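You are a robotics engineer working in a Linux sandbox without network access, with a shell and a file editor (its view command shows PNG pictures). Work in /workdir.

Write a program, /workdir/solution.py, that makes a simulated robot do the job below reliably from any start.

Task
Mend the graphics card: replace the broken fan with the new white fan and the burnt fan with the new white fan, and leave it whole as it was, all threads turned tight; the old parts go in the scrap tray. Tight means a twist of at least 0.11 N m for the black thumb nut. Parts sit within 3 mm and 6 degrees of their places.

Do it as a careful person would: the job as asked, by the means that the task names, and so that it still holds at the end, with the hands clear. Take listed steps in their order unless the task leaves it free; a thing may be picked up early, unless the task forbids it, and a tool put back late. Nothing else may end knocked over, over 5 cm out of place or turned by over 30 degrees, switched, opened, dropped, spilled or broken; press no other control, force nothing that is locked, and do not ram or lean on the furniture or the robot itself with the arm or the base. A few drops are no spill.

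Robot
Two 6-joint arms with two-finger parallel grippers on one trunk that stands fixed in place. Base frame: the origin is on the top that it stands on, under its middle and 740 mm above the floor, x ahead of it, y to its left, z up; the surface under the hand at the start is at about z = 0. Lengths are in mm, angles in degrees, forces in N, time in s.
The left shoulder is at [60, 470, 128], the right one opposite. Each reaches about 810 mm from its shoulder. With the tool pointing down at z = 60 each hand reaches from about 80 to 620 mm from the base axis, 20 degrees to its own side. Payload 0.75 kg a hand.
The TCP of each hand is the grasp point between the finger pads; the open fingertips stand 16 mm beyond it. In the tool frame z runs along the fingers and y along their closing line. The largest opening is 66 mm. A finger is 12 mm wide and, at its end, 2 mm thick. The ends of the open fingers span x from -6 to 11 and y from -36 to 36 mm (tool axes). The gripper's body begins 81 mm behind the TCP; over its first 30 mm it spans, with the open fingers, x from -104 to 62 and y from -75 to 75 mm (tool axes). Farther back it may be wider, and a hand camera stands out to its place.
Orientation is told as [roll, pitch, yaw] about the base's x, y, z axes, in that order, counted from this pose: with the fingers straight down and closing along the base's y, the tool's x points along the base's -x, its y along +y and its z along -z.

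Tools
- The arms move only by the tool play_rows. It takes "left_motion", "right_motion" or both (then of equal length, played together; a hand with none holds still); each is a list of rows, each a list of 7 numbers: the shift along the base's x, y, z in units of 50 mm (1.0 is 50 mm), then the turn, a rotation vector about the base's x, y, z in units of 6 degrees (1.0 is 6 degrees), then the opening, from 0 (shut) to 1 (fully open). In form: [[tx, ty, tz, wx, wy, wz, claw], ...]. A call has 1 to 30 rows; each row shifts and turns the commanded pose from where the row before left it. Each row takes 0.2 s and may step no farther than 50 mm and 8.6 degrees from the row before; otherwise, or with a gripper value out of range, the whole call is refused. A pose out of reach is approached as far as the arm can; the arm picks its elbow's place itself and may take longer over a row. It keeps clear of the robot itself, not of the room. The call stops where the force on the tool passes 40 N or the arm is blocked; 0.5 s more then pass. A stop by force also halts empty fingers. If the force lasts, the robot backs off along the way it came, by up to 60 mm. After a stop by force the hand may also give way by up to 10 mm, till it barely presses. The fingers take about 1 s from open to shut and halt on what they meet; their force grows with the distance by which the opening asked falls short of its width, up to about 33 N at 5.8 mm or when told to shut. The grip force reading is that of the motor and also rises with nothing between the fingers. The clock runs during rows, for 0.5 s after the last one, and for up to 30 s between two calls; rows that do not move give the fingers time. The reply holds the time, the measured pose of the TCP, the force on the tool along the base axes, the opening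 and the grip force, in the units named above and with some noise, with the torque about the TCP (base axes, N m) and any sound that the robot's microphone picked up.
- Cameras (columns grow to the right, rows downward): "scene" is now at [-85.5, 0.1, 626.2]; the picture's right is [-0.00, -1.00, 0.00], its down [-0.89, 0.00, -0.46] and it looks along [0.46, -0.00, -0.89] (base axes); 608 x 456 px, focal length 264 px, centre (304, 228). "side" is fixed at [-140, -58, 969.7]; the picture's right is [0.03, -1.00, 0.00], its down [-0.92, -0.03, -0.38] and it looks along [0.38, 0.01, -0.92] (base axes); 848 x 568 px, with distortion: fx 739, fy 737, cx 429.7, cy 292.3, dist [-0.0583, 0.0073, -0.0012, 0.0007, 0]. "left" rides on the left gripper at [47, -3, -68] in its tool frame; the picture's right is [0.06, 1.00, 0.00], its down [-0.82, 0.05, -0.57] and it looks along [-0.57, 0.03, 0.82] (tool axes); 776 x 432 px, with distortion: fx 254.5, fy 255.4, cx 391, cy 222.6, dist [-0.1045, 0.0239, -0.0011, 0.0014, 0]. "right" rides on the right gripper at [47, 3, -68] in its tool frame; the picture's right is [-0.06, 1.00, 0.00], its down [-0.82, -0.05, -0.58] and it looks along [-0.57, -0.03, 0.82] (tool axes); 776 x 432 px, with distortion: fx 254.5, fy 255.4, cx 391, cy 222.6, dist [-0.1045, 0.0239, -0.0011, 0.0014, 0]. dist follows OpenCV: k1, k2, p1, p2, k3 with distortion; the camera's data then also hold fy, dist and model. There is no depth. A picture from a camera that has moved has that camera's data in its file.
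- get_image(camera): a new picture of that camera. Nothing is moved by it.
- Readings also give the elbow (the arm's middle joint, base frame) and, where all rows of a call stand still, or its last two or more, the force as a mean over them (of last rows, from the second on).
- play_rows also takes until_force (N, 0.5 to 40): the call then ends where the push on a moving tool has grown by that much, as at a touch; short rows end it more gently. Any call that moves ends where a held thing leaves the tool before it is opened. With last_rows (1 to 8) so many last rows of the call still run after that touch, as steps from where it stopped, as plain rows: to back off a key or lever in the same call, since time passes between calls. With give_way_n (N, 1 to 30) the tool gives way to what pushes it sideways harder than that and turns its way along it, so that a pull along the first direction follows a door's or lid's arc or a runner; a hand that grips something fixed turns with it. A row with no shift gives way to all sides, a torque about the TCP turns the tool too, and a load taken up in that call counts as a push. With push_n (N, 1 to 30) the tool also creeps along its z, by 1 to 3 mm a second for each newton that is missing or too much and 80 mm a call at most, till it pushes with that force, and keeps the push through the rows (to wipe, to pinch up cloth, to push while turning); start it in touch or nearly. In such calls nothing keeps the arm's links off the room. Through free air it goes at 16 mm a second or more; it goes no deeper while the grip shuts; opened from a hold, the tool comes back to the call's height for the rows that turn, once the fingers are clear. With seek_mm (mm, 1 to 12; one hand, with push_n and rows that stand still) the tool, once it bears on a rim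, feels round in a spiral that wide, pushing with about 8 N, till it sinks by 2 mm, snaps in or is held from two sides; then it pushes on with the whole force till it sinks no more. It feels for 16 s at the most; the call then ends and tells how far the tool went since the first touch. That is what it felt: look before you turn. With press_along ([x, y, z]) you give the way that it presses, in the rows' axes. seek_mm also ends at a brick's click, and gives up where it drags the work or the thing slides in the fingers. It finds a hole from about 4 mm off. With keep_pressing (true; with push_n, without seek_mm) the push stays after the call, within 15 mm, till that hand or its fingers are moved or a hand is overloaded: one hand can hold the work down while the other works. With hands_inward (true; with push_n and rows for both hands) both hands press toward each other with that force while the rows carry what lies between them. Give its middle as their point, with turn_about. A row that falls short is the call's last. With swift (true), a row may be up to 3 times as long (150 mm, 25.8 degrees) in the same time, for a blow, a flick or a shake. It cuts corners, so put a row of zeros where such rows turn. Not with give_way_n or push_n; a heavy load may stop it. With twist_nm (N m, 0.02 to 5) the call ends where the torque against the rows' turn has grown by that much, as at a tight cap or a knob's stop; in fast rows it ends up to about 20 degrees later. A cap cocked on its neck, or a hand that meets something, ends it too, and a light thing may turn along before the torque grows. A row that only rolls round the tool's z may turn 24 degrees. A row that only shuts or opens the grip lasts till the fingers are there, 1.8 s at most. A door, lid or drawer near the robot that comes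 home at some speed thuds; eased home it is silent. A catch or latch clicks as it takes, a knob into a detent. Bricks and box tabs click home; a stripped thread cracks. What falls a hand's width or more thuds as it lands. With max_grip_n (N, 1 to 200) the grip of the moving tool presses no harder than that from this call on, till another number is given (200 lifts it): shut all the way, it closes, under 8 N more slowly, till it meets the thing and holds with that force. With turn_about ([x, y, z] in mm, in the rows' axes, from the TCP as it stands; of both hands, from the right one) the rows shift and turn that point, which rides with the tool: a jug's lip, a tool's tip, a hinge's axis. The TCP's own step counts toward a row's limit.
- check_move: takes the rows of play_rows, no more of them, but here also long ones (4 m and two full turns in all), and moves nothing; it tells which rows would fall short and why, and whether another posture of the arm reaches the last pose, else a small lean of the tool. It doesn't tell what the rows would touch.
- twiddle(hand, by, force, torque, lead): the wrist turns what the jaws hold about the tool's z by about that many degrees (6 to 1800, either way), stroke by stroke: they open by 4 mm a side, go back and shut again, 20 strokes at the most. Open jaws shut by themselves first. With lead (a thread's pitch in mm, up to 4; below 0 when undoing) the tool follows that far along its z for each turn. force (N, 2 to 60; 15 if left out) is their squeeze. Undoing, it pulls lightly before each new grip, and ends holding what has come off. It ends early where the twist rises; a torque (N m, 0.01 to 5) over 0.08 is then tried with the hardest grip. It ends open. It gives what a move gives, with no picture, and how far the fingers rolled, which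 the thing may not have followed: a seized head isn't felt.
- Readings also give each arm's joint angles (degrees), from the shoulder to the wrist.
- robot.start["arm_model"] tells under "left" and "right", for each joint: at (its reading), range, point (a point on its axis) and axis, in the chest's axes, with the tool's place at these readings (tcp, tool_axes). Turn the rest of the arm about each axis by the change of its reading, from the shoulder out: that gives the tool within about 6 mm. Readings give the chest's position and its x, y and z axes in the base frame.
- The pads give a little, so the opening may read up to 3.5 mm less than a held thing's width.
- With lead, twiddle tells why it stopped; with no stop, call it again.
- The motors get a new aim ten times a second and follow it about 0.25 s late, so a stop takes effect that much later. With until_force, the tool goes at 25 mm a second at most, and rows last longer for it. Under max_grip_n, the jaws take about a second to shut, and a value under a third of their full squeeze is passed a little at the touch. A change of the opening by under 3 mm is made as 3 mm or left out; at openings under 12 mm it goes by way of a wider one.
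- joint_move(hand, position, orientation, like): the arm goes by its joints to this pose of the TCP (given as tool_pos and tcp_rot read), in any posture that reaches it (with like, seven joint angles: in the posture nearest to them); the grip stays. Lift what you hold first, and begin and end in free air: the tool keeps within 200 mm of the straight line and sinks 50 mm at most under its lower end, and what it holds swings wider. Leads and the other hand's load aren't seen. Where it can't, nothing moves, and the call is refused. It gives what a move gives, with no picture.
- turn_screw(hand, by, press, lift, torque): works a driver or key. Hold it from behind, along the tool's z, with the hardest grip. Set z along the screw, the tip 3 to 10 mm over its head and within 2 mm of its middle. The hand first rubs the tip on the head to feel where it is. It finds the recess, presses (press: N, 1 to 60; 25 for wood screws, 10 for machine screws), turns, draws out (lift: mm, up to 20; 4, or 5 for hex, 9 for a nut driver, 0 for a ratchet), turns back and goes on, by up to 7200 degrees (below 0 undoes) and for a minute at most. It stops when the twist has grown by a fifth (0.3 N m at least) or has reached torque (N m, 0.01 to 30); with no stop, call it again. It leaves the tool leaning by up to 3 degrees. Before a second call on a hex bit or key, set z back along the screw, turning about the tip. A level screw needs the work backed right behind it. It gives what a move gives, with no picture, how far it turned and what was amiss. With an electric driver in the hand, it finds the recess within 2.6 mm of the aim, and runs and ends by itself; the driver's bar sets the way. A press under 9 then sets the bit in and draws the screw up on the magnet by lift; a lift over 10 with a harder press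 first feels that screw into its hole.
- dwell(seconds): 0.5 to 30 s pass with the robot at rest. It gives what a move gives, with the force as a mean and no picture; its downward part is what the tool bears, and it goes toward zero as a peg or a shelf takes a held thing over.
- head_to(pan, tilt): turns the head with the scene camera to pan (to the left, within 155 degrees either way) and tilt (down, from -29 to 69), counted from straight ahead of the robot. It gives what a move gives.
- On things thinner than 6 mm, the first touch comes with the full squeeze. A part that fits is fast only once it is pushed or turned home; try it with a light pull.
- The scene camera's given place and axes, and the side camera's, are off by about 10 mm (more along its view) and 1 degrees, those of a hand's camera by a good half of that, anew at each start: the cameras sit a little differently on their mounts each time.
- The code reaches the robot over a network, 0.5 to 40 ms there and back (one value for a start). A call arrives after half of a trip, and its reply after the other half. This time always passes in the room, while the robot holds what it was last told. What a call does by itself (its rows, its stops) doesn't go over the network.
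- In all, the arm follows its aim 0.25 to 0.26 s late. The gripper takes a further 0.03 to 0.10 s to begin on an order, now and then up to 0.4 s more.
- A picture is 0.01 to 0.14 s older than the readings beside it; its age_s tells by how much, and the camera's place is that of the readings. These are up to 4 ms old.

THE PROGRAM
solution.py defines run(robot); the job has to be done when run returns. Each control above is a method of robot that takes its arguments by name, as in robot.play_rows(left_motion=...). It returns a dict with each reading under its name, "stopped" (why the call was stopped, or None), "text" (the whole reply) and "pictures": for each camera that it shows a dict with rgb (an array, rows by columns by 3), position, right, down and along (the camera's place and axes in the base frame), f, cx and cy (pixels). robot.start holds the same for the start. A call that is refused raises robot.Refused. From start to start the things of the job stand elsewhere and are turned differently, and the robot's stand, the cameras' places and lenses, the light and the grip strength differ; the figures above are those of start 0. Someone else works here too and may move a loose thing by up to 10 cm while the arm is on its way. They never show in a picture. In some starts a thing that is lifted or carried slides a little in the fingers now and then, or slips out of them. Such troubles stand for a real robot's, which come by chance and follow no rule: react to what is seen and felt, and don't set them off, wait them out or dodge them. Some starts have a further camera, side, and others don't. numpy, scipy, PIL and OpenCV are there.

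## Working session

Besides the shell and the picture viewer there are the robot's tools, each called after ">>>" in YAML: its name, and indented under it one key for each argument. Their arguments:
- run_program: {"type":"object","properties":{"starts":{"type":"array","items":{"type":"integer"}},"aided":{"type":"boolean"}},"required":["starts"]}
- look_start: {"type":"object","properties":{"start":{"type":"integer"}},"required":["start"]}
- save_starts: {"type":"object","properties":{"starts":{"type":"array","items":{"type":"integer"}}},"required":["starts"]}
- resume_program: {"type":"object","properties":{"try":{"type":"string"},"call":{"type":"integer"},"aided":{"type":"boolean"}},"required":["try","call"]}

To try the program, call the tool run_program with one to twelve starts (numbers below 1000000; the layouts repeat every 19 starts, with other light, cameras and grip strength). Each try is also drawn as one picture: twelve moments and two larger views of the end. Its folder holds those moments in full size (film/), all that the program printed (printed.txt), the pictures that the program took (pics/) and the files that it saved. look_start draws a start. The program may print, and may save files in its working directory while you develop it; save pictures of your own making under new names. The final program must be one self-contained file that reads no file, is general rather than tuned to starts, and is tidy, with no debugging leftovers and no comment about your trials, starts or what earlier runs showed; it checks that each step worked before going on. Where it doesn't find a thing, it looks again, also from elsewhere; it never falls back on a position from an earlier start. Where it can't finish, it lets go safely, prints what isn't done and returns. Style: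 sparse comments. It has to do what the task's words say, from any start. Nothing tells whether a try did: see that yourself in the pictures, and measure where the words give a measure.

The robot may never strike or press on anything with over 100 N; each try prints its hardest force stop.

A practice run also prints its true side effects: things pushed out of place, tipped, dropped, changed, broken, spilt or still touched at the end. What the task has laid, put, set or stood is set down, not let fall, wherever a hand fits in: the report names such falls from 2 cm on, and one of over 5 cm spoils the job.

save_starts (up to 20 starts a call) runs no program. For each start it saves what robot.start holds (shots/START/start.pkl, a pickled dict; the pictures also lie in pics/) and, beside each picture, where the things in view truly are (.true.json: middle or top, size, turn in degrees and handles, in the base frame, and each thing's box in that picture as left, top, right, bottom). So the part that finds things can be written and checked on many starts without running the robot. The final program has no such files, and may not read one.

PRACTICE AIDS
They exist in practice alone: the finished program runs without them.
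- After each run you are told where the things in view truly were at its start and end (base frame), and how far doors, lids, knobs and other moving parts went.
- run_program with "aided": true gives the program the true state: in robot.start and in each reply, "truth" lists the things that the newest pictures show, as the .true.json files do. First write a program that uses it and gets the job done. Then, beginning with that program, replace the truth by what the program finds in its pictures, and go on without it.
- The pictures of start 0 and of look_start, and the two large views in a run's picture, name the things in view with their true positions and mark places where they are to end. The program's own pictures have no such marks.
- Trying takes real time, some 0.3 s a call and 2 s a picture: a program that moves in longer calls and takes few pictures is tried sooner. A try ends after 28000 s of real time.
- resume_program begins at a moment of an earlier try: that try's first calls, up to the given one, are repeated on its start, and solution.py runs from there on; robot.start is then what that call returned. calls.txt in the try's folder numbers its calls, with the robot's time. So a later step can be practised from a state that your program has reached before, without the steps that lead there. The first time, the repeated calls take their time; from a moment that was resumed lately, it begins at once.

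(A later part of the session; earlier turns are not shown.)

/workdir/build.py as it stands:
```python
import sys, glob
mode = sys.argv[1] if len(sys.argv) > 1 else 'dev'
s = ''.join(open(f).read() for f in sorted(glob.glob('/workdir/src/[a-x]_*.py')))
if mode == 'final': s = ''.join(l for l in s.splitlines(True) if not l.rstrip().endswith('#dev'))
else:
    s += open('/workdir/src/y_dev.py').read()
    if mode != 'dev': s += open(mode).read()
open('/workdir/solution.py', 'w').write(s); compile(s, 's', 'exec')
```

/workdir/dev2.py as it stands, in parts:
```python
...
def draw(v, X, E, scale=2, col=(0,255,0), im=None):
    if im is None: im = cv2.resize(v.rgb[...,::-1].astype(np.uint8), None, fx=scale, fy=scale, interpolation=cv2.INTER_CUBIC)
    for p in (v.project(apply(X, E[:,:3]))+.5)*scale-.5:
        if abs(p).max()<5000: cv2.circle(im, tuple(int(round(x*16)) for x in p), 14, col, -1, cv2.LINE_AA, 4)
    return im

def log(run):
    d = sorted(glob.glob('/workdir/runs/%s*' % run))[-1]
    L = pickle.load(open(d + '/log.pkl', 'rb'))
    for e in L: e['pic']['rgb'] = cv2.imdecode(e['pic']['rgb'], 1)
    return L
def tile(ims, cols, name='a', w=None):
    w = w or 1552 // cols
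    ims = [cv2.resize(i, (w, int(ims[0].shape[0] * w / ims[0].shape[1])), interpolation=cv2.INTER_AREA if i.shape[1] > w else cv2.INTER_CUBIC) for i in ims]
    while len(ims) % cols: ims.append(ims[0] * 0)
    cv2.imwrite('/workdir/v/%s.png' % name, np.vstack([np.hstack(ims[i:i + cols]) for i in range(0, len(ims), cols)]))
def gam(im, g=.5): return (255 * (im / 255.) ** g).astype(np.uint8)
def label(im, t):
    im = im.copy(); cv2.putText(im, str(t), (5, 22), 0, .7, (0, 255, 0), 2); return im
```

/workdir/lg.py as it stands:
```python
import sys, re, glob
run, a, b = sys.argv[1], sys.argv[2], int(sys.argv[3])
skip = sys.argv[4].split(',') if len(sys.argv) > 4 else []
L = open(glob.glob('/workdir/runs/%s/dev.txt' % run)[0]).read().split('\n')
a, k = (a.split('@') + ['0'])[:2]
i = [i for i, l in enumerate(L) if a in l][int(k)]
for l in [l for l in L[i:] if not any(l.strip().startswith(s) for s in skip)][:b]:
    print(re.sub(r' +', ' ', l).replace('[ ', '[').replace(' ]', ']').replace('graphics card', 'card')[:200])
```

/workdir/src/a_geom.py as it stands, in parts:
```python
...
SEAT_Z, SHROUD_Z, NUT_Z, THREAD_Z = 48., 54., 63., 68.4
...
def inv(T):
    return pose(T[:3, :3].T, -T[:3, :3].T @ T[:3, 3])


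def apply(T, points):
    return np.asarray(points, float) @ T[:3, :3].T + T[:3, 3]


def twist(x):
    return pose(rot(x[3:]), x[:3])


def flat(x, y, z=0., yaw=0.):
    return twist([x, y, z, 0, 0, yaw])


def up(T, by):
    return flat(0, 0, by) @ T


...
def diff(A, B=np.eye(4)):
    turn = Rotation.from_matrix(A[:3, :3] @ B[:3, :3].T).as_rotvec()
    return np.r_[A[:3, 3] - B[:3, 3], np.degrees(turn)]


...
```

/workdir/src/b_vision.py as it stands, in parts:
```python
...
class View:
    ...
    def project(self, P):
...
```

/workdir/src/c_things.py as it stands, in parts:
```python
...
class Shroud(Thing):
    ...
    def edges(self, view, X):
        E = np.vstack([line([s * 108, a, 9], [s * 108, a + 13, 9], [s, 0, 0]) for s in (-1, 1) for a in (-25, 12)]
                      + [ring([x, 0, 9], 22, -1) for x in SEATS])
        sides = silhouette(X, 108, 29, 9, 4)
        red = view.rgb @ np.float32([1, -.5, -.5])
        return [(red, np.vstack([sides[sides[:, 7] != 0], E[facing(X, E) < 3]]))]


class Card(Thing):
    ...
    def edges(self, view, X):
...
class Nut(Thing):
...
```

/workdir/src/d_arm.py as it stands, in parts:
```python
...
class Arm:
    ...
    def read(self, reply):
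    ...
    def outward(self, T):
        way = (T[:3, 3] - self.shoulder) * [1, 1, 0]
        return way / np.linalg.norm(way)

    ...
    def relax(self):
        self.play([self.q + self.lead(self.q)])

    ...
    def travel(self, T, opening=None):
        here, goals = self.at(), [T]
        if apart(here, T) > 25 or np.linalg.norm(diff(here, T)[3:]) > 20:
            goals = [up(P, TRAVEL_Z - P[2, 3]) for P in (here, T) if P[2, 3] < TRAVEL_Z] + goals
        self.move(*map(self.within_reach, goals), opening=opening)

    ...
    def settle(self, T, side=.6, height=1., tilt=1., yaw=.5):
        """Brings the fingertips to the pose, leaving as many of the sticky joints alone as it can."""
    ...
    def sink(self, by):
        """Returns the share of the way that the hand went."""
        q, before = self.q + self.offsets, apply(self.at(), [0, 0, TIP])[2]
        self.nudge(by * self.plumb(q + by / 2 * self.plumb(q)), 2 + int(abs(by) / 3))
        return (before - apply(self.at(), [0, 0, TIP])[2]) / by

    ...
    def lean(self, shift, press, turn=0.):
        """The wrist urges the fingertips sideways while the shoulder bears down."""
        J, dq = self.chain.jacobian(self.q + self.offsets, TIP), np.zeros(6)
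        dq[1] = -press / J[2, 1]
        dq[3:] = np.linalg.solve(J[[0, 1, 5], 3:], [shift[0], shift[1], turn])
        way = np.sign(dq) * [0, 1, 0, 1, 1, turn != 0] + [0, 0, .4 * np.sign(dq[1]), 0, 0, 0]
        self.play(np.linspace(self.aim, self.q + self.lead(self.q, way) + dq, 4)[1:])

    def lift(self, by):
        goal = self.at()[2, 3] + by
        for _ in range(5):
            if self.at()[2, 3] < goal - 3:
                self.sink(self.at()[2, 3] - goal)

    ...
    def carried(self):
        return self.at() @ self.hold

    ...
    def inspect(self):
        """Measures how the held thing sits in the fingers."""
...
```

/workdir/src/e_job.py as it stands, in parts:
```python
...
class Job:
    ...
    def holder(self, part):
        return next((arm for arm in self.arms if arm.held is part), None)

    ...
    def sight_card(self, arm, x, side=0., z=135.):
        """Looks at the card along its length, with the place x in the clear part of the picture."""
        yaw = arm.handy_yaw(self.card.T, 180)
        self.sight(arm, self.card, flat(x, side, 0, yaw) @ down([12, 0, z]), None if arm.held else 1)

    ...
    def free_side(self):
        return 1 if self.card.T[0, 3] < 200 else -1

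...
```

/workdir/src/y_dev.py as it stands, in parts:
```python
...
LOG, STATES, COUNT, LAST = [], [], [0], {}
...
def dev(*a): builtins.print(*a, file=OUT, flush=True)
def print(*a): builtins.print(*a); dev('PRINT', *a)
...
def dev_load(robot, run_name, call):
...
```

```bash
cd /workdir && cat > t3.py <<'EOF'
exec(open('dev2.py').read())
ims=[]
for run, idx in (('030_start3',(59,61,63)),('030_start6',(57,62,66))):
  L = log(run)
  for i in idx:
    e=L[i]; v=View(e['pic'])
    X = inv(e['at']@e['M'])@e['T']
    im = draw(v, X, Nut('t').edges(v,X)[0][1], scale=4)
    if i==57: c=np.array([390,110])
    else: c = v.project(apply(X,[0,0,9]))
    c=(c*4).astype(int); im=np.pad(im,((300,300),(300,300),(0,0)))
    ims.append(label(im[c[1]+100:c[1]+500, c[0]+40:c[0]+560],i))
tile(ims,3)
EOF
python3 t3.py; python3 lg.py 030_start8 'STEP put_on_nut' 70 twist,call | grep -v "right card\|left card" | head -50
```

```text
STEP put_on_nut -99 t 476.7 396.3
 look #54 left thumb nut s=0.74 [-1. 3. 0.] 9 0.25 off [-0.06 0.03 0.21 -0.53 1.18 -2.21] T [-7.2 172.47 0.03 -103.22 0.]
 NOT SEEN thumb nut [(0.74, array([-1., 3., 0.])), (0.05, array([40., 24., 0.])), (0.03, array([-39., 1., 0.]))]
 candidates thumb nut [(0.73, array([-7., 172.])), (0.45, array([35., 31.])), (0.22, array([-23., 44.])), (0.22, array([4., 56.])), (0.07, array([-66., 229.]))]
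 look #56 left thumb nut s=0.75 [-1. 3. 0.] 32 0.89 off [-0.08 0.14 0.4 -0.57 1.1 -2.2] T [-8.9 172.67 1.31 -103.22 0.]
 look #57 left thumb nut s=0.79 [-5. 2. 0.] 14 0.39 off [-0.06 0.17 0.19 -0.54 0.99 -2.2] T [-8.68 173.39 1.64 -103.22 0.]
 NOT SEEN thumb nut [(0.79, array([-5., 2., 0.]))]
PRINT put_on_nut: the thumb nut is not to be seen
STEP put_on_nut -99 t 486.3 396.3
 look #58 left thumb nut s=0.74 [-2. 3. 0.] 34 0.94 off [-0.08 0.19 0.45 -0.54 1.13 -2.2] T [-8.81 173.27 1.59 -103.22 0.]
 look #59 left thumb nut s=0.78 [-4. 2. 0.] 36 1.00 off [-0.07 0.06 0.44 -0.5 1.17 -2.21] T [-8.81 173.44 1.31 -103.22 0.]
 settle 1 [0.4 0.48 -0.12 -0.02 0.11 -0.05]
 settle 2 [-0.35 0.1 0.06 -0.55 0.49 0.03]
 inspect thumb nut [-1.08 0.16 1.97 -0.02 -0.04 -0.] 21 1.0
 settle 2 [-0.16 -0.31 -0.42 -0.16 -0.19 0.18]
 over [0.46 -0.1 6.11 0.67 -1.23 0.18]
 over [1.07 0.18 4.92 0.65 -1.13 -0.12]
 settle 2 [-0.1 -0.3 0.27 -0.28 -0.12 0.48]
 over [0.84 -0.59 6.81 0.58 -1.33 0.48]
 over [-0.42 -0.6 4.15 0.44 -0.74 0.17]
 settle 3 [0.16 -0.12 0.48 -0.1 -0.47 -0.1]
 over [-0.57 0.49 7.01 0.96 -1.22 -0.1]
 over [-0.18 0.66 5.22 0.85 -1.12 -0.21]
 settle 1 [-0.13 0.39 -0.74 -0.43 -0.43 -0.31]
 over [0.8 0.62 5.8 0.86 -1.52 -0.31]
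 over [1.72 1.12 5. 0.95 -1.62 -0.51]
 settle 2 [0.12 0.16 -0.33 -0.32 0.1 -0.03]
 over [-0.32 -1.05 6.21 0.35 -1.34 -0.03]
 over [-1.78 -1.06 0.7 -0. -0.26 -0.44]
 held fast 0.18383591376237973
 settle 9 [-0.01 -0.5 0.2 -0.79 -1.95 -0.25]
 settle 9 [-0.35 0.04 -0.35 -0.26 -1.45 -0.28]
 settle 3 [-0.55 -0.24 0.27 -0.16 -0.86 -0.09]
 settle 4 [-0.2 -0.16 -0.75 0.52 -0.04 -0.4]
 settle 5 [0.15 -0.23 -0.17 -0.49 -1.24 -0.09]
 settle 2 [-0.47 0.18 0.03 0.33 -0.16 0.2]
 settle 3 [0.35 -0.17 0.76 -0.22 -0.91 0.21]
STEP put_on_nut 99 t 643.4 396.3
 look #63 left thumb nut s=0.98 [0. 3. 0.] 36 1.00 off [-0.07 0.04 0.45 -0.66 1.07 -2.2] T [154.93 -19.98 0.01 -79.89 0.]
 look #64 left thumb nut s=1.00 [-3. 1. 0.] 32 0.89 off [-0.07 0.03 0.47 -0.67 1.23 -2.2] T [154.66 -18.55 -0.04 -79.89 0.]
 settle 11 [-0.34 0.6 -6.68 1.19 2.66 -0.24]
PRINT put_on_nut: the hand does not get to its place
STEP put_on_nut 99 t 661.8 396.3
 look #65 left thumb nut s=0.98 [0. 2. 0.] 36 1.00 off [-0.06 0.02 0.51 -0.63 1.38 -2.19] T [154.47 -17.85 -0.09 -79.89 0.]
 look #66 left thumb nut s=1.02 [-3. 1. 0.] 35 0.97 off [-0.07 0.04 0.53 -0.64 1.42 -2.19] T [154.33 -17.3 -0.13 -79.89 0.]
 settle 1 [0.82 0.47 0.67 -0.28 -0.09 0.2]
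 settle 2 [0.36 -0.16 0.38 -0.59 0.1 0.18]
 NOT SEEN card [(0.79, array([0., 2., -2.]))]
 candidates card [(0.87, array([218., 166.]))]
 inspect thumb nut [-0.26 0.07 0.29 -0.02 -0. -0.] 20 0.95
```

View /workdir/v/a.png

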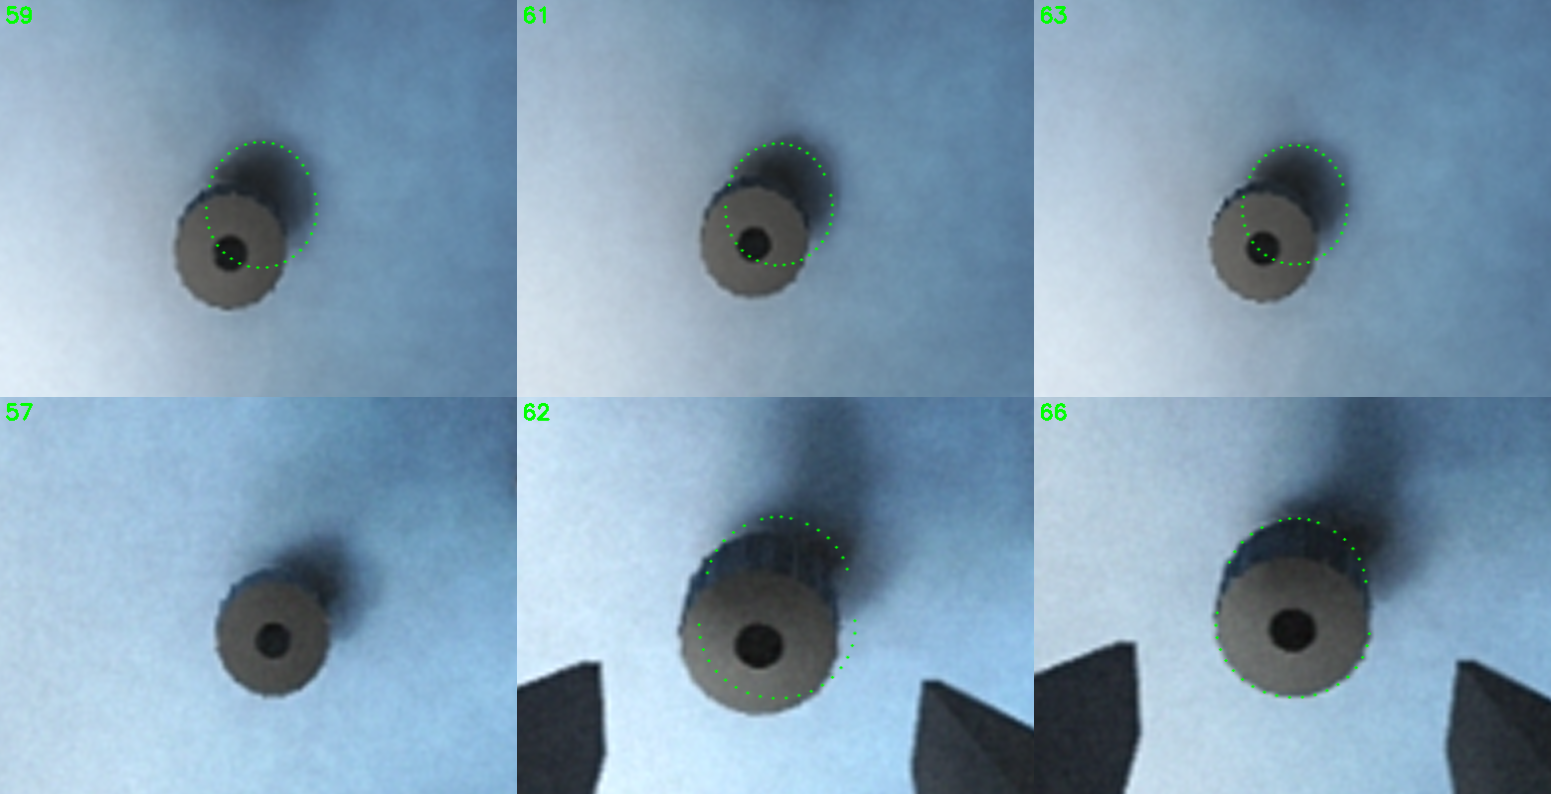

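```bash
cd /workdir && python3 lg.py 030_start10 'STEP scrap_fan' 200 settle,call | cut -c1-170 | head -64
```

```text
STEP scrap_fan -58 t 304.8 21.0
 plan left -15 -38
 look #20 left card s=0.87 [0. -0.8 0.] 110 0.98 off [-0.05 -0.73 0.85 3.11 0.39 -0.68] T [159.57 121.09 -0. -103.89 0.]
 look #21 left card s=0.96 [0. 0.8 0.] 140 0.97 off [0.09 -0.76 0.86 3.06 0.42 -0.72] T [159.64 121.06 -0. -103.92 0.]
 look #22 left scrap tray s=0.85 [-6. -20. 0.] 50 0.60 off [0. -0.76 0.74 2.95 0.18 -0.74] T [226.18 -166.55 0.05 -57.58 0.03]
 NOT SEEN scrap tray [(0.85, array([-6., -20., 0.]))]
 candidates scrap tray []
 look #24 left scrap tray s=0.84 [-6. -18. 0.] 46 0.57 off [-0.06 -0.8 0.76 2.95 0.25 -0.74] T [226.85 -166.13 0.03 -57.52 0.02]
 NOT SEEN scrap tray [(0.84, array([-6., -18., 0.]))]
 candidates scrap tray [(0.94, array([246., -157.]))]
 look #26 left scrap tray s=0.83 [-6. -20. 0.] 42 0.55 off [0. -0.74 0.72 2.93 0.14 -0.74] T [226.14 -166.58 0.06 -57.54 0.03]
 NOT SEEN scrap tray [(0.83, array([-6., -20., 0.]))]
 candidates scrap tray [(0.34, array([226., -193.]))]
 look #28 left scrap tray s=0.83 [-6. -20. 0.] 42 0.55 off [-0.01 -0.77 0.74 2.95 0.19 -0.74] T [226.03 -166.63 0.04 -57.54 0.02]
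 NOT SEEN scrap tray [(0.83, array([-6., -20., 0.]))]
 candidates scrap tray [(0.93, array([249., -154.]))]
 look #30 left scrap tray s=0.83 [-6. -18. 0.] 41 0.55 off [-0.06 -0.75 0.74 2.93 0.18 -0.74] T [226.73 -166.22 0.05 -57.52 0.03]
 NOT SEEN scrap tray [(0.83, array([-6., -18., 0.]))]
 candidates scrap tray [(0.86, array([207., -162.]))]
 look #32 left scrap tray s=0.86 [14. 18. 0.] 55 0.62 off [-0.01 -1.39 1.12 3.28 1.3 -0.64] T [228.45 -165.6 -0.32 -58.32 0.1]
 NOT SEEN scrap tray [(0.86, array([14., 18., 0.]))]
 candidates scrap tray [(0.97, array([245., -162.]))]
 look #34 left scrap tray s=0.81 [-8. -20. 0.] 33 0.50 off [-0. -0.81 0.76 2.97 0.26 -0.73] T [225.05 -164.9 0.02 -57.64 0.02]
 NOT SEEN scrap tray [(0.81, array([-8., -20., 0.]))]
PRINT scrap_fan: the scrap tray is not to be seen
STEP scrap_fan -58 t 366.9 21.0
 look #35 left scrap tray s=0.84 [-6. -20. 0.] 48 0.59 off [0. -0.8 0.77 2.98 0.27 -0.73] T [226.21 -166.53 0.02 -57.6 0.02]
 NOT SEEN scrap tray [(0.84, array([-6., -20., 0.]))]
 candidates scrap tray []
 look #37 left scrap tray s=0.84 [-6. -20. 0.] 47 0.59 off [0. -0.75 0.74 2.95 0.17 -0.74] T [226.12 -166.57 0.05 -57.5 0.03]
 NOT SEEN scrap tray [(0.84, array([-6., -20., 0.]))]
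 candidates scrap tray [(0.94, array([246., -157.]))]
 look #39 left scrap tray s=0.83 [-6. -20. 0.] 43 0.57 off [-0. -0.8 0.76 2.97 0.26 -0.73] T [226.13 -166.6 0.02 -57.66 0.02]
 NOT SEEN scrap tray [(0.83, array([-6., -20., 0.]))]
 candidates scrap tray [(0.13, array([229., -205.]))]
 look #41 left scrap tray s=0.84 [-6. -20. 0.] 45 0.58 off [-0. -0.75 0.72 2.93 0.13 -0.74] T [226.09 -166.59 0.06 -57.53 0.03]
 NOT SEEN scrap tray [(0.84, array([-6., -20., 0.]))]
 TEXT 389.8 heard: thud | stopped in row 11 (left hand): the held thing left the tool; the commanded pose is now the measured one
PRINT scrap_fan: the broken fan slipped out of the fingers
STEP scrap_fan -58 t 392.4 21.0
 plan left -15 -38
 NOT SEEN broken fan [(0.3, array([-37.1, -33.6, 36.])), (0.29, array([38.5, 21. , 30.])), (0.29, array([-37.8, -3.5, 24.]))]
 candidates broken fan [(0.76, array([128., 109.])), (0.74, array([95., 97.])), (0.4, array([233., 40.])), (0.37, array([196., 139.])), (0.31, array([390., 232.]))]
 NOT SEEN broken fan [(0.29, array([22.4, 25.9, -6.])), (0.29, array([-18.2, 30.1, -6.])), (0.26, array([-28., 0., -30.]))]
 candidates broken fan [(0.6, array([100., 53.])), (0.59, array([422., 239.])), (0.58, array([314., -12.])), (0.58, array([309., 24.])), (0.52, array([168., 301.]))]
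 NOT SEEN broken fan [(0.16, array([35. , 36.4, -39.])), (0.04, array([-2.8, 39.9, -3.])), (0.03, array([-26.6, 39.9, -45.]))]
 candidates broken fan [(1.0, array([145., 114.])), (0.3, array([226., 233.])), (0.27, array([235., 167.])), (0.27, array([268., 81.])), (0.27, array([362., 232.]))]
 NOT SEEN broken fan [(0.28, array([-38.5, -27.3, 36.])), (0.26, array([-39.9, -4.2, 30.])), (0.25, array([-18.9, -30.8, -42.]))]
 candidates broken fan [(0.76, array([-93., -22.])), (0.68, array([-13., 11.])), (0.61, array([440., 305.])), (0.6, array([101., 60.])), (0.6, array([424., 244.]))]
 NOT SEEN broken fan [(0.07, array([-4.2, 37.1, -39.])), (0.02, array([30.8, -28. , -45.])), (0.02, array([28.7, 39.9, -6.]))]
 candidates broken fan [(0.86, array([242., 186.])), (0.37, array([295., -11.])), (0.29, array([310., 127.])), (0.24, array([207., 323.])), (0.22, array([264., 270.]))]
 look #52 left broken fan s=0.46 [-39.9 -38.5 3.] 8 0.40 off [0.07 -0.79 0.83 3.07 0.41 -0.72] T [185.61 186.47 183.93 -42.51 0.04]
 NOT SEEN broken fan [(0.46, array([-39.9, -38.5, 3.])), (0.42, array([-39.9, 4.9, -3.])), (0.41, array([-33.6, -21. , 12.]))]
 candidates broken fan [(0.66, array([-93., 12.])), (0.62, array([-12., -6.])), (0.6, array([99., 45.])), (0.59, array([434., 297.])), (0.59, array([313., -19.]))]
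 NOT SEEN broken fan [(0.27, array([-35.7, 39.9, 36.])), (0.25, array([32.2, 39.9, 21.])), (0.24, array([-7. , 39.2, -3.]))]
PRINT scrap_fan: the broken fan is not to be seen
STEP scrap_fan -58 t 434.1 21.0
 plan left -15 -38
 NOT SEEN broken fan [(0.44, array([-39.9, 12.6, -18.])), (0.17, array([14.7, 30.8, -36.])), (0.01, array([22.4, -35. , -36.]))]
 candidates broken fan [(0.82, array([164., 163.])), (0.35, array([205., 162.])), (0.22, array([268., 229.])), (0.17, array([244., 258.])), (0.15, array([431., 212.]))]
 NOT SEEN broken fan [(0.45, array([39.9, -16.1, 15.])), (0.33, array([-0.7, 23.1, 30.])), (0.3, array([-29.4, 25.2, -45.]))]
 candidates broken fan [(0.6, array([422., 239.])), (0.6, array([100., 53.])), (0.58, array([313., -8.])), (0.57, array([309., 24.])), (0.51, array([168., 301.]))]
 NOT SEEN broken fan [(0.29, array([29.4, 28.7, 3.])), (0.28, array([12.6, 19.6, -36.])), (0.24, array([-4.9, 38.5, 42.]))]
 candidates broken fan [(0.97, array([179., 156.])), (0.34, array([279., -3.])), (0.31, array([246., 184.])), (0.3, array([257., 229.])), (0.27, array([296., 126.]))]
```

```bash
cd /workdir && python3 lg.py 030_start12 'STEP fit_fan 58' 48 call
```

```text
STEP fit_fan 58 t 379.4 407.5
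 candidates new fan [(0.84, array([190., 250.])), (0.69, array([188., 80.])), (0.67, array([183., 20.])), (0.45, array([528., 375.])), (0.39, array([472., 680.]))]
 look #38 left new fan s=0.89 [-0.7 -8.4 -45.] 40 1.00 off [-0.23 -0.14 0.02 2.84 -0.3 0.08] T [184.51 256.91 4.27 178.97 0.03]
 phases [11.8 1. 13.9 24.7]
 plan left 0 -91.03316206102241
 look #39 left new fan s=0.99 [0. -0.7 0.] 37 0.93 off [-0.23 -0.14 0.03 2.86 -0.32 0.08] T [184.07 256.93 4.52 -91.06 0.19]
 settle 1 [0.37 0.81 0.04 0.25 0.11 -0.25]
 settle 1 [-0.43 -0.06 0.57 -0.15 0.22 0.24]
 look #40 left card s=0.91 [5.6 -0.8 0.] 39 0.93 off [-0.2 -0.22 0.04 2.58 -0.19 0.08] T [154.11 25.56 0. -94.49 0.]
 look #41 left card s=0.94 [0. 0. 0.] 45 0.83 off [-0.15 -0.27 0.03 2.29 -0.15 0.01] T [154.61 26.27 0. -94.54 0.]
 inspect new fan [0.04 0.01 -0.07 -0.12 -0.3 0.14] 31 0.78
 settle 11 [-0.11 0.02 0.22 0.67 0.3 0.23]
 over [-1.06 -1.15 7.76 -2.36 2.64 0.24]
 over [0.58 0.79 3.04 -2.14 2.73 -0.06]
 over [0.58 0.79 3.04 -2.14 2.73 -0.06]
 over [0.58 0.79 3.04 -2.14 2.73 -0.06]
PRINT fit_fan: the fan does not go into its seat
STEP fit_fan 58 t 455.8 411.9
 look #43 left card s=0.91 [0. 0.8 0.] 45 0.90 off [-0.14 -0.27 -0.03 2.34 -0.13 -0.03] T [154.76 26.13 0. -94.59 0.]
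 look #44 left card s=0.94 [0. -0.8 0.] 42 0.76 off [-0.14 -0.19 -0.06 2.2 -0.12 -0.09] T [154.89 26.21 0. -94.65 0.]
 inspect new fan [0.16 0.01 -0.02 -0. -0.53 -0.08] 33 0.82
 settle 5 [-0.31 0.03 -1.04 -0.12 0.47 0.15]
 over [-1. -1.35 6.45 -2.46 1.84 0.14]
 over [0.52 0.82 2.6 -2.14 1.63 -0.25]
 over [0.51 0.92 2.6 -2.14 1.63 -0.25]
 over [0.51 0.92 2.6 -2.14 1.63 -0.25]
PRINT fit_fan: the fan does not go into its seat
STEP fit_fan 58 t 478.4 411.9
 look #46 left card s=0.91 [0. 0.8 0.] 44 0.92 off [-0.13 -0.2 -0.12 2.2 -0.05 -0.18] T [155.12 26.17 0. -94.72 0.]
 look #47 left card s=0.94 [0. 0. 0.] 45 0.80 off [-0.1 -0.18 -0.17 2.13 -0.05 -0.2] T [155.29 26.27 0. -94.77 0.]
 inspect new fan [-0.12 -0.01 0. -0.05 0.15 0.01] 32 0.8
 settle 4 [0.24 -0.41 -1.19 0.16 -0.37 0.15]
 over [-0.62 -0.71 6.32 -1.65 2.19 0.16]
 over [1.1 0.83 2.65 -1.13 1.78 -0.13]
 over [1.1 0.83 2.65 -1.13 1.78 -0.13]
 over [1.1 0.83 2.65 -1.13 1.78 -0.13]
PRINT fit_fan: the fan does not go into its seat
STEP fit_fan 58 t 498.9 411.9
 look #49 left card s=0.91 [0. 0. 0.] 47 0.94 off [-0.09 -0.19 -0.2 2.11 -0.06 -0.18] T [155.28 26.22 0. -94.75 0.]
 look #50 left card s=0.94 [0. 0. 0.] 46 0.82 off [-0.07 -0.17 -0.19 2.04 -0.01 -0.15] T [155.39 26.2 0. -94.73 0.]
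 inspect new fan [0.12 -0.01 -0.01 -0.04 -0.52 -0.04] 32 0.8
 settle 6 [0.33 0.03 -0.02 0.2 -0.29 0.25]
 over [-1.07 -0.67 7.49 -1.73 2.22 0.26]
 over [0.84 0.73 3.05 -1.42 1.91 -0.13]
 over [0.8 0.76 3.04 -1.32 2.01 -0.14]
 over [0.81 0.66 2.94 -1.32 2.01 -0.14]
PRINT fit_fan: the fan does not go into its seat
STEP fit_fan 58 t 520.2 411.9
```

```bash
cd /workdir && for s in 3 5 6 8 10 12 18; do echo "== $s"; awk '/^STEP/{on=($2=="fit_fan")} on && /plan|over|fan miss|PRINT|FORCE/' runs/030_start$s/dev.txt | sed 's/  */ /g; s/\[ /[/; s/ \]/]/' | awk '/over/{if(n==0)first=$0; last=$0; n++; next} {if(n){print first, "->", last, n}; n=0; if($1!="PRINT")print; else print "   FAIL"}'; done
```

```text
== 3
 plan left 0 -98.41077357611788
 over [-1.33 -1.19 7.05 -2.23 1.85 0.2] ->  over [0.7 0.26 2.17 -1.93 1.65 -0.1] 2
 fan miss [0.29 0.3 -0.05 -0.02 -0.01 0.04]
 plan left 0 -98.43593337198
 over [-0.56 -1.38 7.78 -2.53 1.88 -0.15] ->  over [0.91 0.13 4.19 -2.13 1.77 -0.37] 4
   FAIL
 over [-0.9 -1.23 6.16 -1.77 1.52 -0.01] ->  over [0.57 0.29 3.67 -1.36 1.42 -0.63] 4
   FAIL
 over [-1.06 -0.72 5.89 -1.55 2.12 0.09] ->  over [1.03 0.04 3.3 -1.44 1.82 -0.21] 4
   FAIL
 over [-1.25 -1.24 5.42 -1.92 2.15 0.02] ->  over [0.55 0.1 2.13 -1.4 1.95 -0.6] 3
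 fan miss [0.48 0.16 -0.7 -0.06 0.05 -0.28]
== 5
 plan left 0 -96.31095579874057
 over [-1.05 -1.2 8.69 -2.56 2.16 -0.16] ->  over [-0.3 -0.7 5.28 -2.5 2.13 -0.49] 4
   FAIL
 over [-1.21 -0.78 8.13 -1.98 1.97 0.19] ->  over [-0.2 1.09 1.68 -1.73 1.86 0.21] 2
 fan miss [0.22 0.3 -0.4 0.06 0.03 0.12]
 plan left -1 164.50526431374385
 over [-1.32 -1.21 7.26 -1.99 2.48 -0.21] ->  over [0.84 0.62 2.78 -1.56 2.75 -0.52] 4
   FAIL
 over [-0.64 -1.23 7.82 -2.06 2. 0.09] ->  over [0.97 0.76 2.64 -1.43 2.25 -0.35] 4
   FAIL
 over [-1.36 -1.2 7.66 -1.86 2.65 0.03] ->  over [0.38 0.06 2.18 -1.35 2.41 -0.25] 2
 fan miss [0.81 0.03 -0.46 0.07 0.14 -0.07]
== 6
 plan left 0 -97.44061086232486
 over [-1.21 -1.19 7.96 -1.69 2.57 0.13] ->  over [0.98 -0.24 2.23 -1.49 2.58 -0.38] 2
 fan miss [0.01 0.42 -0.45 0.04 -0.05 0.]
 plan left -15 -97.3261528002259
 over [-0.76 -1.09 6.93 -1.76 1.49 0.14] ->  over [0.59 0.37 0.38 -0.88 0.81 -0.18] 2
 fan miss [0.3 0.21 -0.83 -0.03 -0.03 -0.11]
== 8
 plan left 0 -27.097880744181595
 over [-1.16 -0.51 7.59 -1.89 1.6 0.06] ->  over [1.27 0.47 1.65 -1.9 1.8 -0.05] 2
 fan miss [-0.2 0.27 -0.06 -0.02 0. 0.12]
 plan left 0 -90.24912066163289
 over [-0.78 -1.22 6.58 -2.53 1.82 0.1] ->  over [0.78 0.17 1.46 -2.43 1.73 -0.11] 2
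 fan miss [0.31 -0.05 0.21 -0.14 0.16 -0.05]
== 10
== 12
 plan left 0 -91.10310161354649
 over [-1.55 -0.84 7.41 -2.06 1.89 0.24] ->  over [-0.76 0.68 1.17 -1.84 2.09 0.07] 2
 fan miss [-0.21 0.13 -0.96 0.03 0.05 0.05]
 plan left 0 -91.03316206102241
 over [-1.06 -1.15 7.76 -2.36 2.64 0.24] ->  over [0.58 0.79 3.04 -2.14 2.73 -0.06] 4
   FAIL
 over [-1. -1.35 6.45 -2.46 1.84 0.14] ->  over [0.51 0.92 2.6 -2.14 1.63 -0.25] 4
   FAIL
 over [-0.62 -0.71 6.32 -1.65 2.19 0.16] ->  over [1.1 0.83 2.65 -1.13 1.78 -0.13] 4
   FAIL
 over [-1.07 -0.67 7.49 -1.73 2.22 0.26] ->  over [0.81 0.66 2.94 -1.32 2.01 -0.14] 4
   FAIL
 over [-0.58 -1.33 7.27 -2.1 2.51 0.13] ->  over [0.96 0.63 3.63 -1.79 2.3 -0.07] 4
   FAIL
 over [-1.59 -0.8 6.38 -1.85 2.84 0.25] ->  over [1.12 0.73 4.02 -1.34 2.44 -0.17] 4
   FAIL
   FAIL
== 18
 plan left 0 -91.88675446665471
 over [-1.57 -1.21 7.47 -2.18 2.16 0.04] ->  over [0.98 0.51 1.83 -1.96 2.06 -0.35] 2
 fan miss [0.3 0.31 -0.11 0.02 0.14 0.07]
 plan left -28 -91.9273077292992
 over [-0.92 -0.68 8.74 -2.22 1.76 0.] ->  over [0.96 -0.36 1.82 -1.94 1.76 -0.33] 2
 fan miss [0.26 0.03 0.34 -0.26 -0.07 0.42]
```

```bash
cd /workdir && for s in 3 5 6 8 18; do echo "== $s"; awk '/^STEP/{on=($2=="put_on_shroud")} on && /over|PRINT|FORCE|inspect/' runs/030_start$s/dev.txt | sed 's/  */ /g; s/\[ /[/; s/ \]/]/' | awk '/ over \[/{s=s $0; next} {if(s)print s; s=""; print} END{print s}'; done; grep -h "off after\|held fast" runs/030*/dev.txt | sort | awk '{if($1=="held")printf "%.1f ", $3; else printf "%s ", $3}'
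```

```text
== 3
 inspect shroud [0.17 0.04 0.1 -0.41 -0.05 -0.21] 127 0.98
 over [-0.2 -0.4 18.66 0.94 -0.99 0.12] over [0.47 -0.12 9.14 0.46 -0.38 0.03] over [0.85 -0.28 1.42 -0.11 0.24 -0.15]
== 5
 inspect shroud [0.19 -0.07 -0.1 0.27 0.02 0.17] 127 0.98
 over [-0.21 -0.29 19.57 0.13 1.94 -0.1] over [-1.05 -0.39 15.47 0.04 1.73 0.31] over [-0.8 -0.71 10.76 -0.05 1.33 0.31]
PRINT put_on_shroud: the shroud does not go over the studs
 inspect shroud [0. 0.02 0.06 0.1 0.11 -0.] 127 0.99
 over [0. 0.45 19.19 0.29 1.66 -0.08] over [-0.49 1.11 13.2 0.39 1.37 -0.07] over [-0.54 1.03 3.93 0.61 0.78 -0.06]
PRINT put_on_shroud: the shroud does not go over the studs
 inspect shroud [0.01 -0. -0.01 0.04 -0.07 0.] 127 0.99
 over [-0.45 -0.34 19.55 -0.6 1.33 -0.02] over [-1.17 -0.25 13.56 -0.69 0.92 -0.01] over [-0.83 0.82 8.57 -0.57 0.43 0.09]
PRINT put_on_shroud: the shroud does not go over the studs
 inspect shroud [0.01 0.01 0.04 -0.01 0.35 -0.] 127 1.0
 over [-0.43 -0.43 19.26 -0.25 1.58 0.02] over [0.08 -0.24 10.57 -0.42 0.77 0.12] over [-0.74 0.24 1.58 -0.5 0.26 0.23]
== 6
PRINT put_on_shroud: the shroud is not to be seen
 inspect shroud [0.04 -0.04 0.13 0.09 -0.02 0.25] 128 1.0
 over [0.38 -0.03 19.4 0.53 1.16 -0.13] over [0.18 -0.14 11.67 0.13 0.66 -0.16] over [-0.71 0.54 0.74 -0.27 0.26 -0.21]
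== 8
 inspect shroud [-0.02 0.11 0.16 -0.71 -0.1 -0.01] 123 0.98
 over [0.21 0.28 19.45 0.86 -1.78 -0.01] over [1.01 -0.25 11.06 0.42 -1. 0.06] over [1.2 0.1 0.31 -0.34 -0.03 -0.27]
== 18
 inspect shroud [0.03 -0.05 -0.28 0.21 -0.09 -0.14] 127 1.0
 over [-0.3 0.25 18.1 1.06 1.54 -0.15] over [-0.54 -0.08 11.39 0.65 1.03 0.16] over [-0.48 -0.32 0.1 0.26 0.13 0.18]
-0.0 -0.0 -0.0 -0.0 -0.0 -0.1 -0.1 -0.1 -0.1 0.0 0.0 0.0 0.0 0.0 0.0 0.0 0.0 0.0 0.0 0.1 0.1 0.1 0.1 0.1 0.1 0.1 0.1 0.1 0.1 0.1 0.1 0.1 0.1 0.1 0.1 0.2 0.2 0.3 0.0 0.0 2400 2400 2400 2400 2400 2400 2400 2400 2400 2400 2400 2400 2400 2400 2400 2400 
```

```bash
cd /workdir && cat > t3.py <<'EOF'
exec(open('dev2.py').read())
ims=[]
for run, idx, x in (('030_start12',(41,42),58),('030_start10',(43,45,47,52),-58)):
  L = log(run)
  for i in idx:
    e=L[i]; print(i, e.get('h'), e.get('thing'), e.get('at',np.eye(4))[:3,3])
L = log('030_start12')
im=[gam(L[i]['pic']['rgb'][...,::-1],.6) for i in (41,42)]
tile([im[0][0:260,150:620], im[1][40:300,150:620]],1,w=1200)
EOF
python3 t3.py; grep -n "STEP fit_fan 58" -A1 runs/030_start12/dev.txt | head -8
```

```text
41 left graphics card [216.18   9.52 109.57]
42 left None [150.02 -32.89  90.55]
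43 left None [256.37 152.09 249.99]
45 None None [0. 0. 0.]
47 left None [254.76 155.7  248.61]
52 left broken fan [304.04 240.28 310.65]
113:STEP fit_fan 58 t 379.4 407.5
114-   call 289
--
131:STEP fit_fan 58 t 455.8 411.9
132-   call 328
--
142:STEP fit_fan 58 t 478.4 411.9
143-   call 349
```

View /workdir/v/a.png

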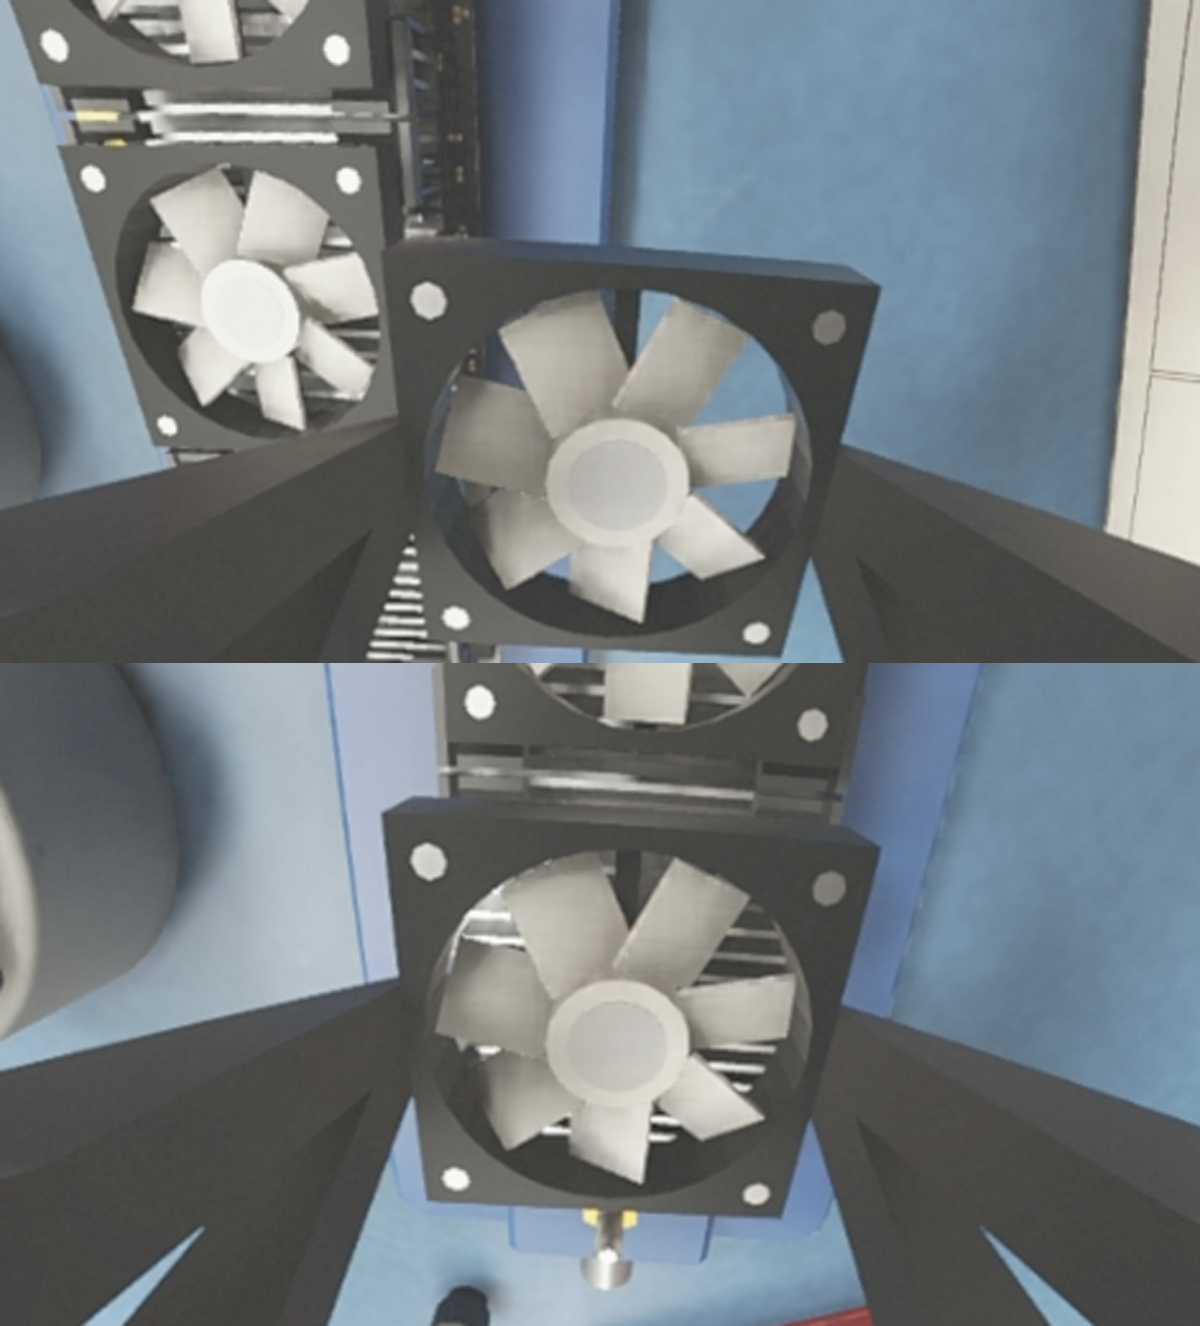

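```bash
cd /workdir && cat > exp.py <<'EOF'


def fan_truth(arm):
    p = arm.carried()[:3, 3]
    t = [t for t in LAST.get('truth') or [] if 'fan' in t['name']]
    t = min(t, key=lambda t: np.linalg.norm(np.array(t['centre']) - p))
    c = [t for t in LAST.get('truth') or [] if 'clamped' in t['name']]
    return (t['centre'], t.get('tilt'), t.get('yaw')) + ((c[0]['centre'], c[0]['yaw']) if c else ())
def show(tag, arm, seat):
    m = diff(inv(seat) @ arm.carried())
    dev('  ', tag, m, 'F', arm.r[arm.hand + '_ft_force'], 'tq %.2f' % arm.torque, fan_truth(arm))
    return m[2]
def main(robot):
    job, name, args = dev_load(robot, '030_start12', 328)
    x = args[0]; arm = job.holder(job.new[x])
    for k in range(5):
        job.sight_card(arm, -x / 4, 70 * job.free_side(), 135)
        job.sight_card(arm, 0, 62 * job.free_side(), 110)
        seat = job.card.T @ flat(x, 0, SEAT_Z)
        corner = np.sign(arm.outward(seat) @ seat[:3, :2])
        tilted = seat @ twist([*-corner, 7.5, -2 * corner[1], 2 * corner[0], 0])
        arm.travel(up(tilted @ inv(arm.hold), 15))
        arm.inspect()
        arm.settle(tilted @ inv(arm.hold), height=1.2, tilt=.6, yaw=.3)
        arm.sink(show('hover', arm, seat) - 2.5)
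        show('sunk ', arm, seat)
        way = seat[:3, :2] @ corner
        arm.lean(3 * way, 2.5); show('lean ', arm, seat)
        arm.lean(1.5 * way, 4); show('lean ', arm, seat)
        for turn in (1, -1.5, 1.5, -1.5):
            arm.lean(.5 * way, 4, turn); show('turn %+.1f' % turn, arm, seat)
        arm.relax(); show('relax', arm, seat)
        arm.lift(15)
EOF
python3 build.py exp.py
```

```text
(no output)
```

>>> resume_program:
  try: "030_start12"
  call: 328
  aided: true

```text
start 12: the program ran to its end; ended at 571 s after 108 calls; force stops 0; side effects: vga fan2 is still touched; picture: runs/031_start12/film.png
truly, at the start (base frame, mm): clamped graphics card middle [158.0, 28.0, 36.0], turned -94.0 degrees; white fan middle [187.0, 343.0, 10.0], turned -91.0 degrees; white fan middle [158.0, 28.0, 54.0], turned -94.0 degrees; white fan middle [186.0, 259.0, 10.0], turned -91.0 degrees; red shroud middle [158.0, 28.0, 59.0], turned -94.0 degrees; black thumb nut middle [164.0, 127.0, 72.0], turned -94.0 degrees; black thumb nut middle [151.0, -71.0, 72.0], turned -94.0 degrees; broken fan middle [162.0, 86.0, 54.0], turned -94.0 degrees; burnt fan middle [154.0, -30.0, 54.0], turned -94.0 degrees; vga scrap top [216.0, -259.0, 4.0], turned -69.0 degrees; graphics card leaflet middle [427.0, 95.0, 133.0], turned -72.0 degrees; scrap tray middle [216.0, -259.0, 14.0], turned -69.0 degrees; spares tray middle [186.0, 301.0, 6.0], turned -91.0 degrees
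truly, at the end (base frame, mm): clamped graphics card middle [158.0, 28.0, 36.0], turned -94.0 degrees; white fan middle [162.0, 85.0, 54.0], turned -94.0 degrees; white fan middle [158.0, 28.0, 54.0], turned -94.0 degrees; white fan middle [154.0, -30.0, 68.0], turned -95.0 degrees; red shroud middle [38.0, 202.0, 5.0], turned -110.0 degrees; black thumb nut middle [-21.0, 261.0, 9.0], turned -65.0 degrees; black thumb nut middle [97.0, -163.0, 9.0], turned -15.0 degrees; broken fan middle [208.0, -229.0, 10.0], turned -70.0 degrees; burnt fan middle [233.0, -299.0, 10.0], turned -69.0 degrees; vga scrap top [216.0, -258.0, 4.0], turned -69.0 degrees; scrap tray middle [216.0, -258.0, 14.0], turned -69.0 degrees; yellow cloth middle [293.0, -587.0, 18.0], its own corners [[178.0, -602.0, 2.0], [280.0, -582.0, 1.0], [345.0, -509.0, 6.0], [255.0, -639.0, 2.0]], 22% lying open; graphics card leaflet middle [427.0, 95.0, 133.0], turned -72.0 degrees; spares tray middle [186.0, 301.0, 6.0], turned -91.0 degrees
```

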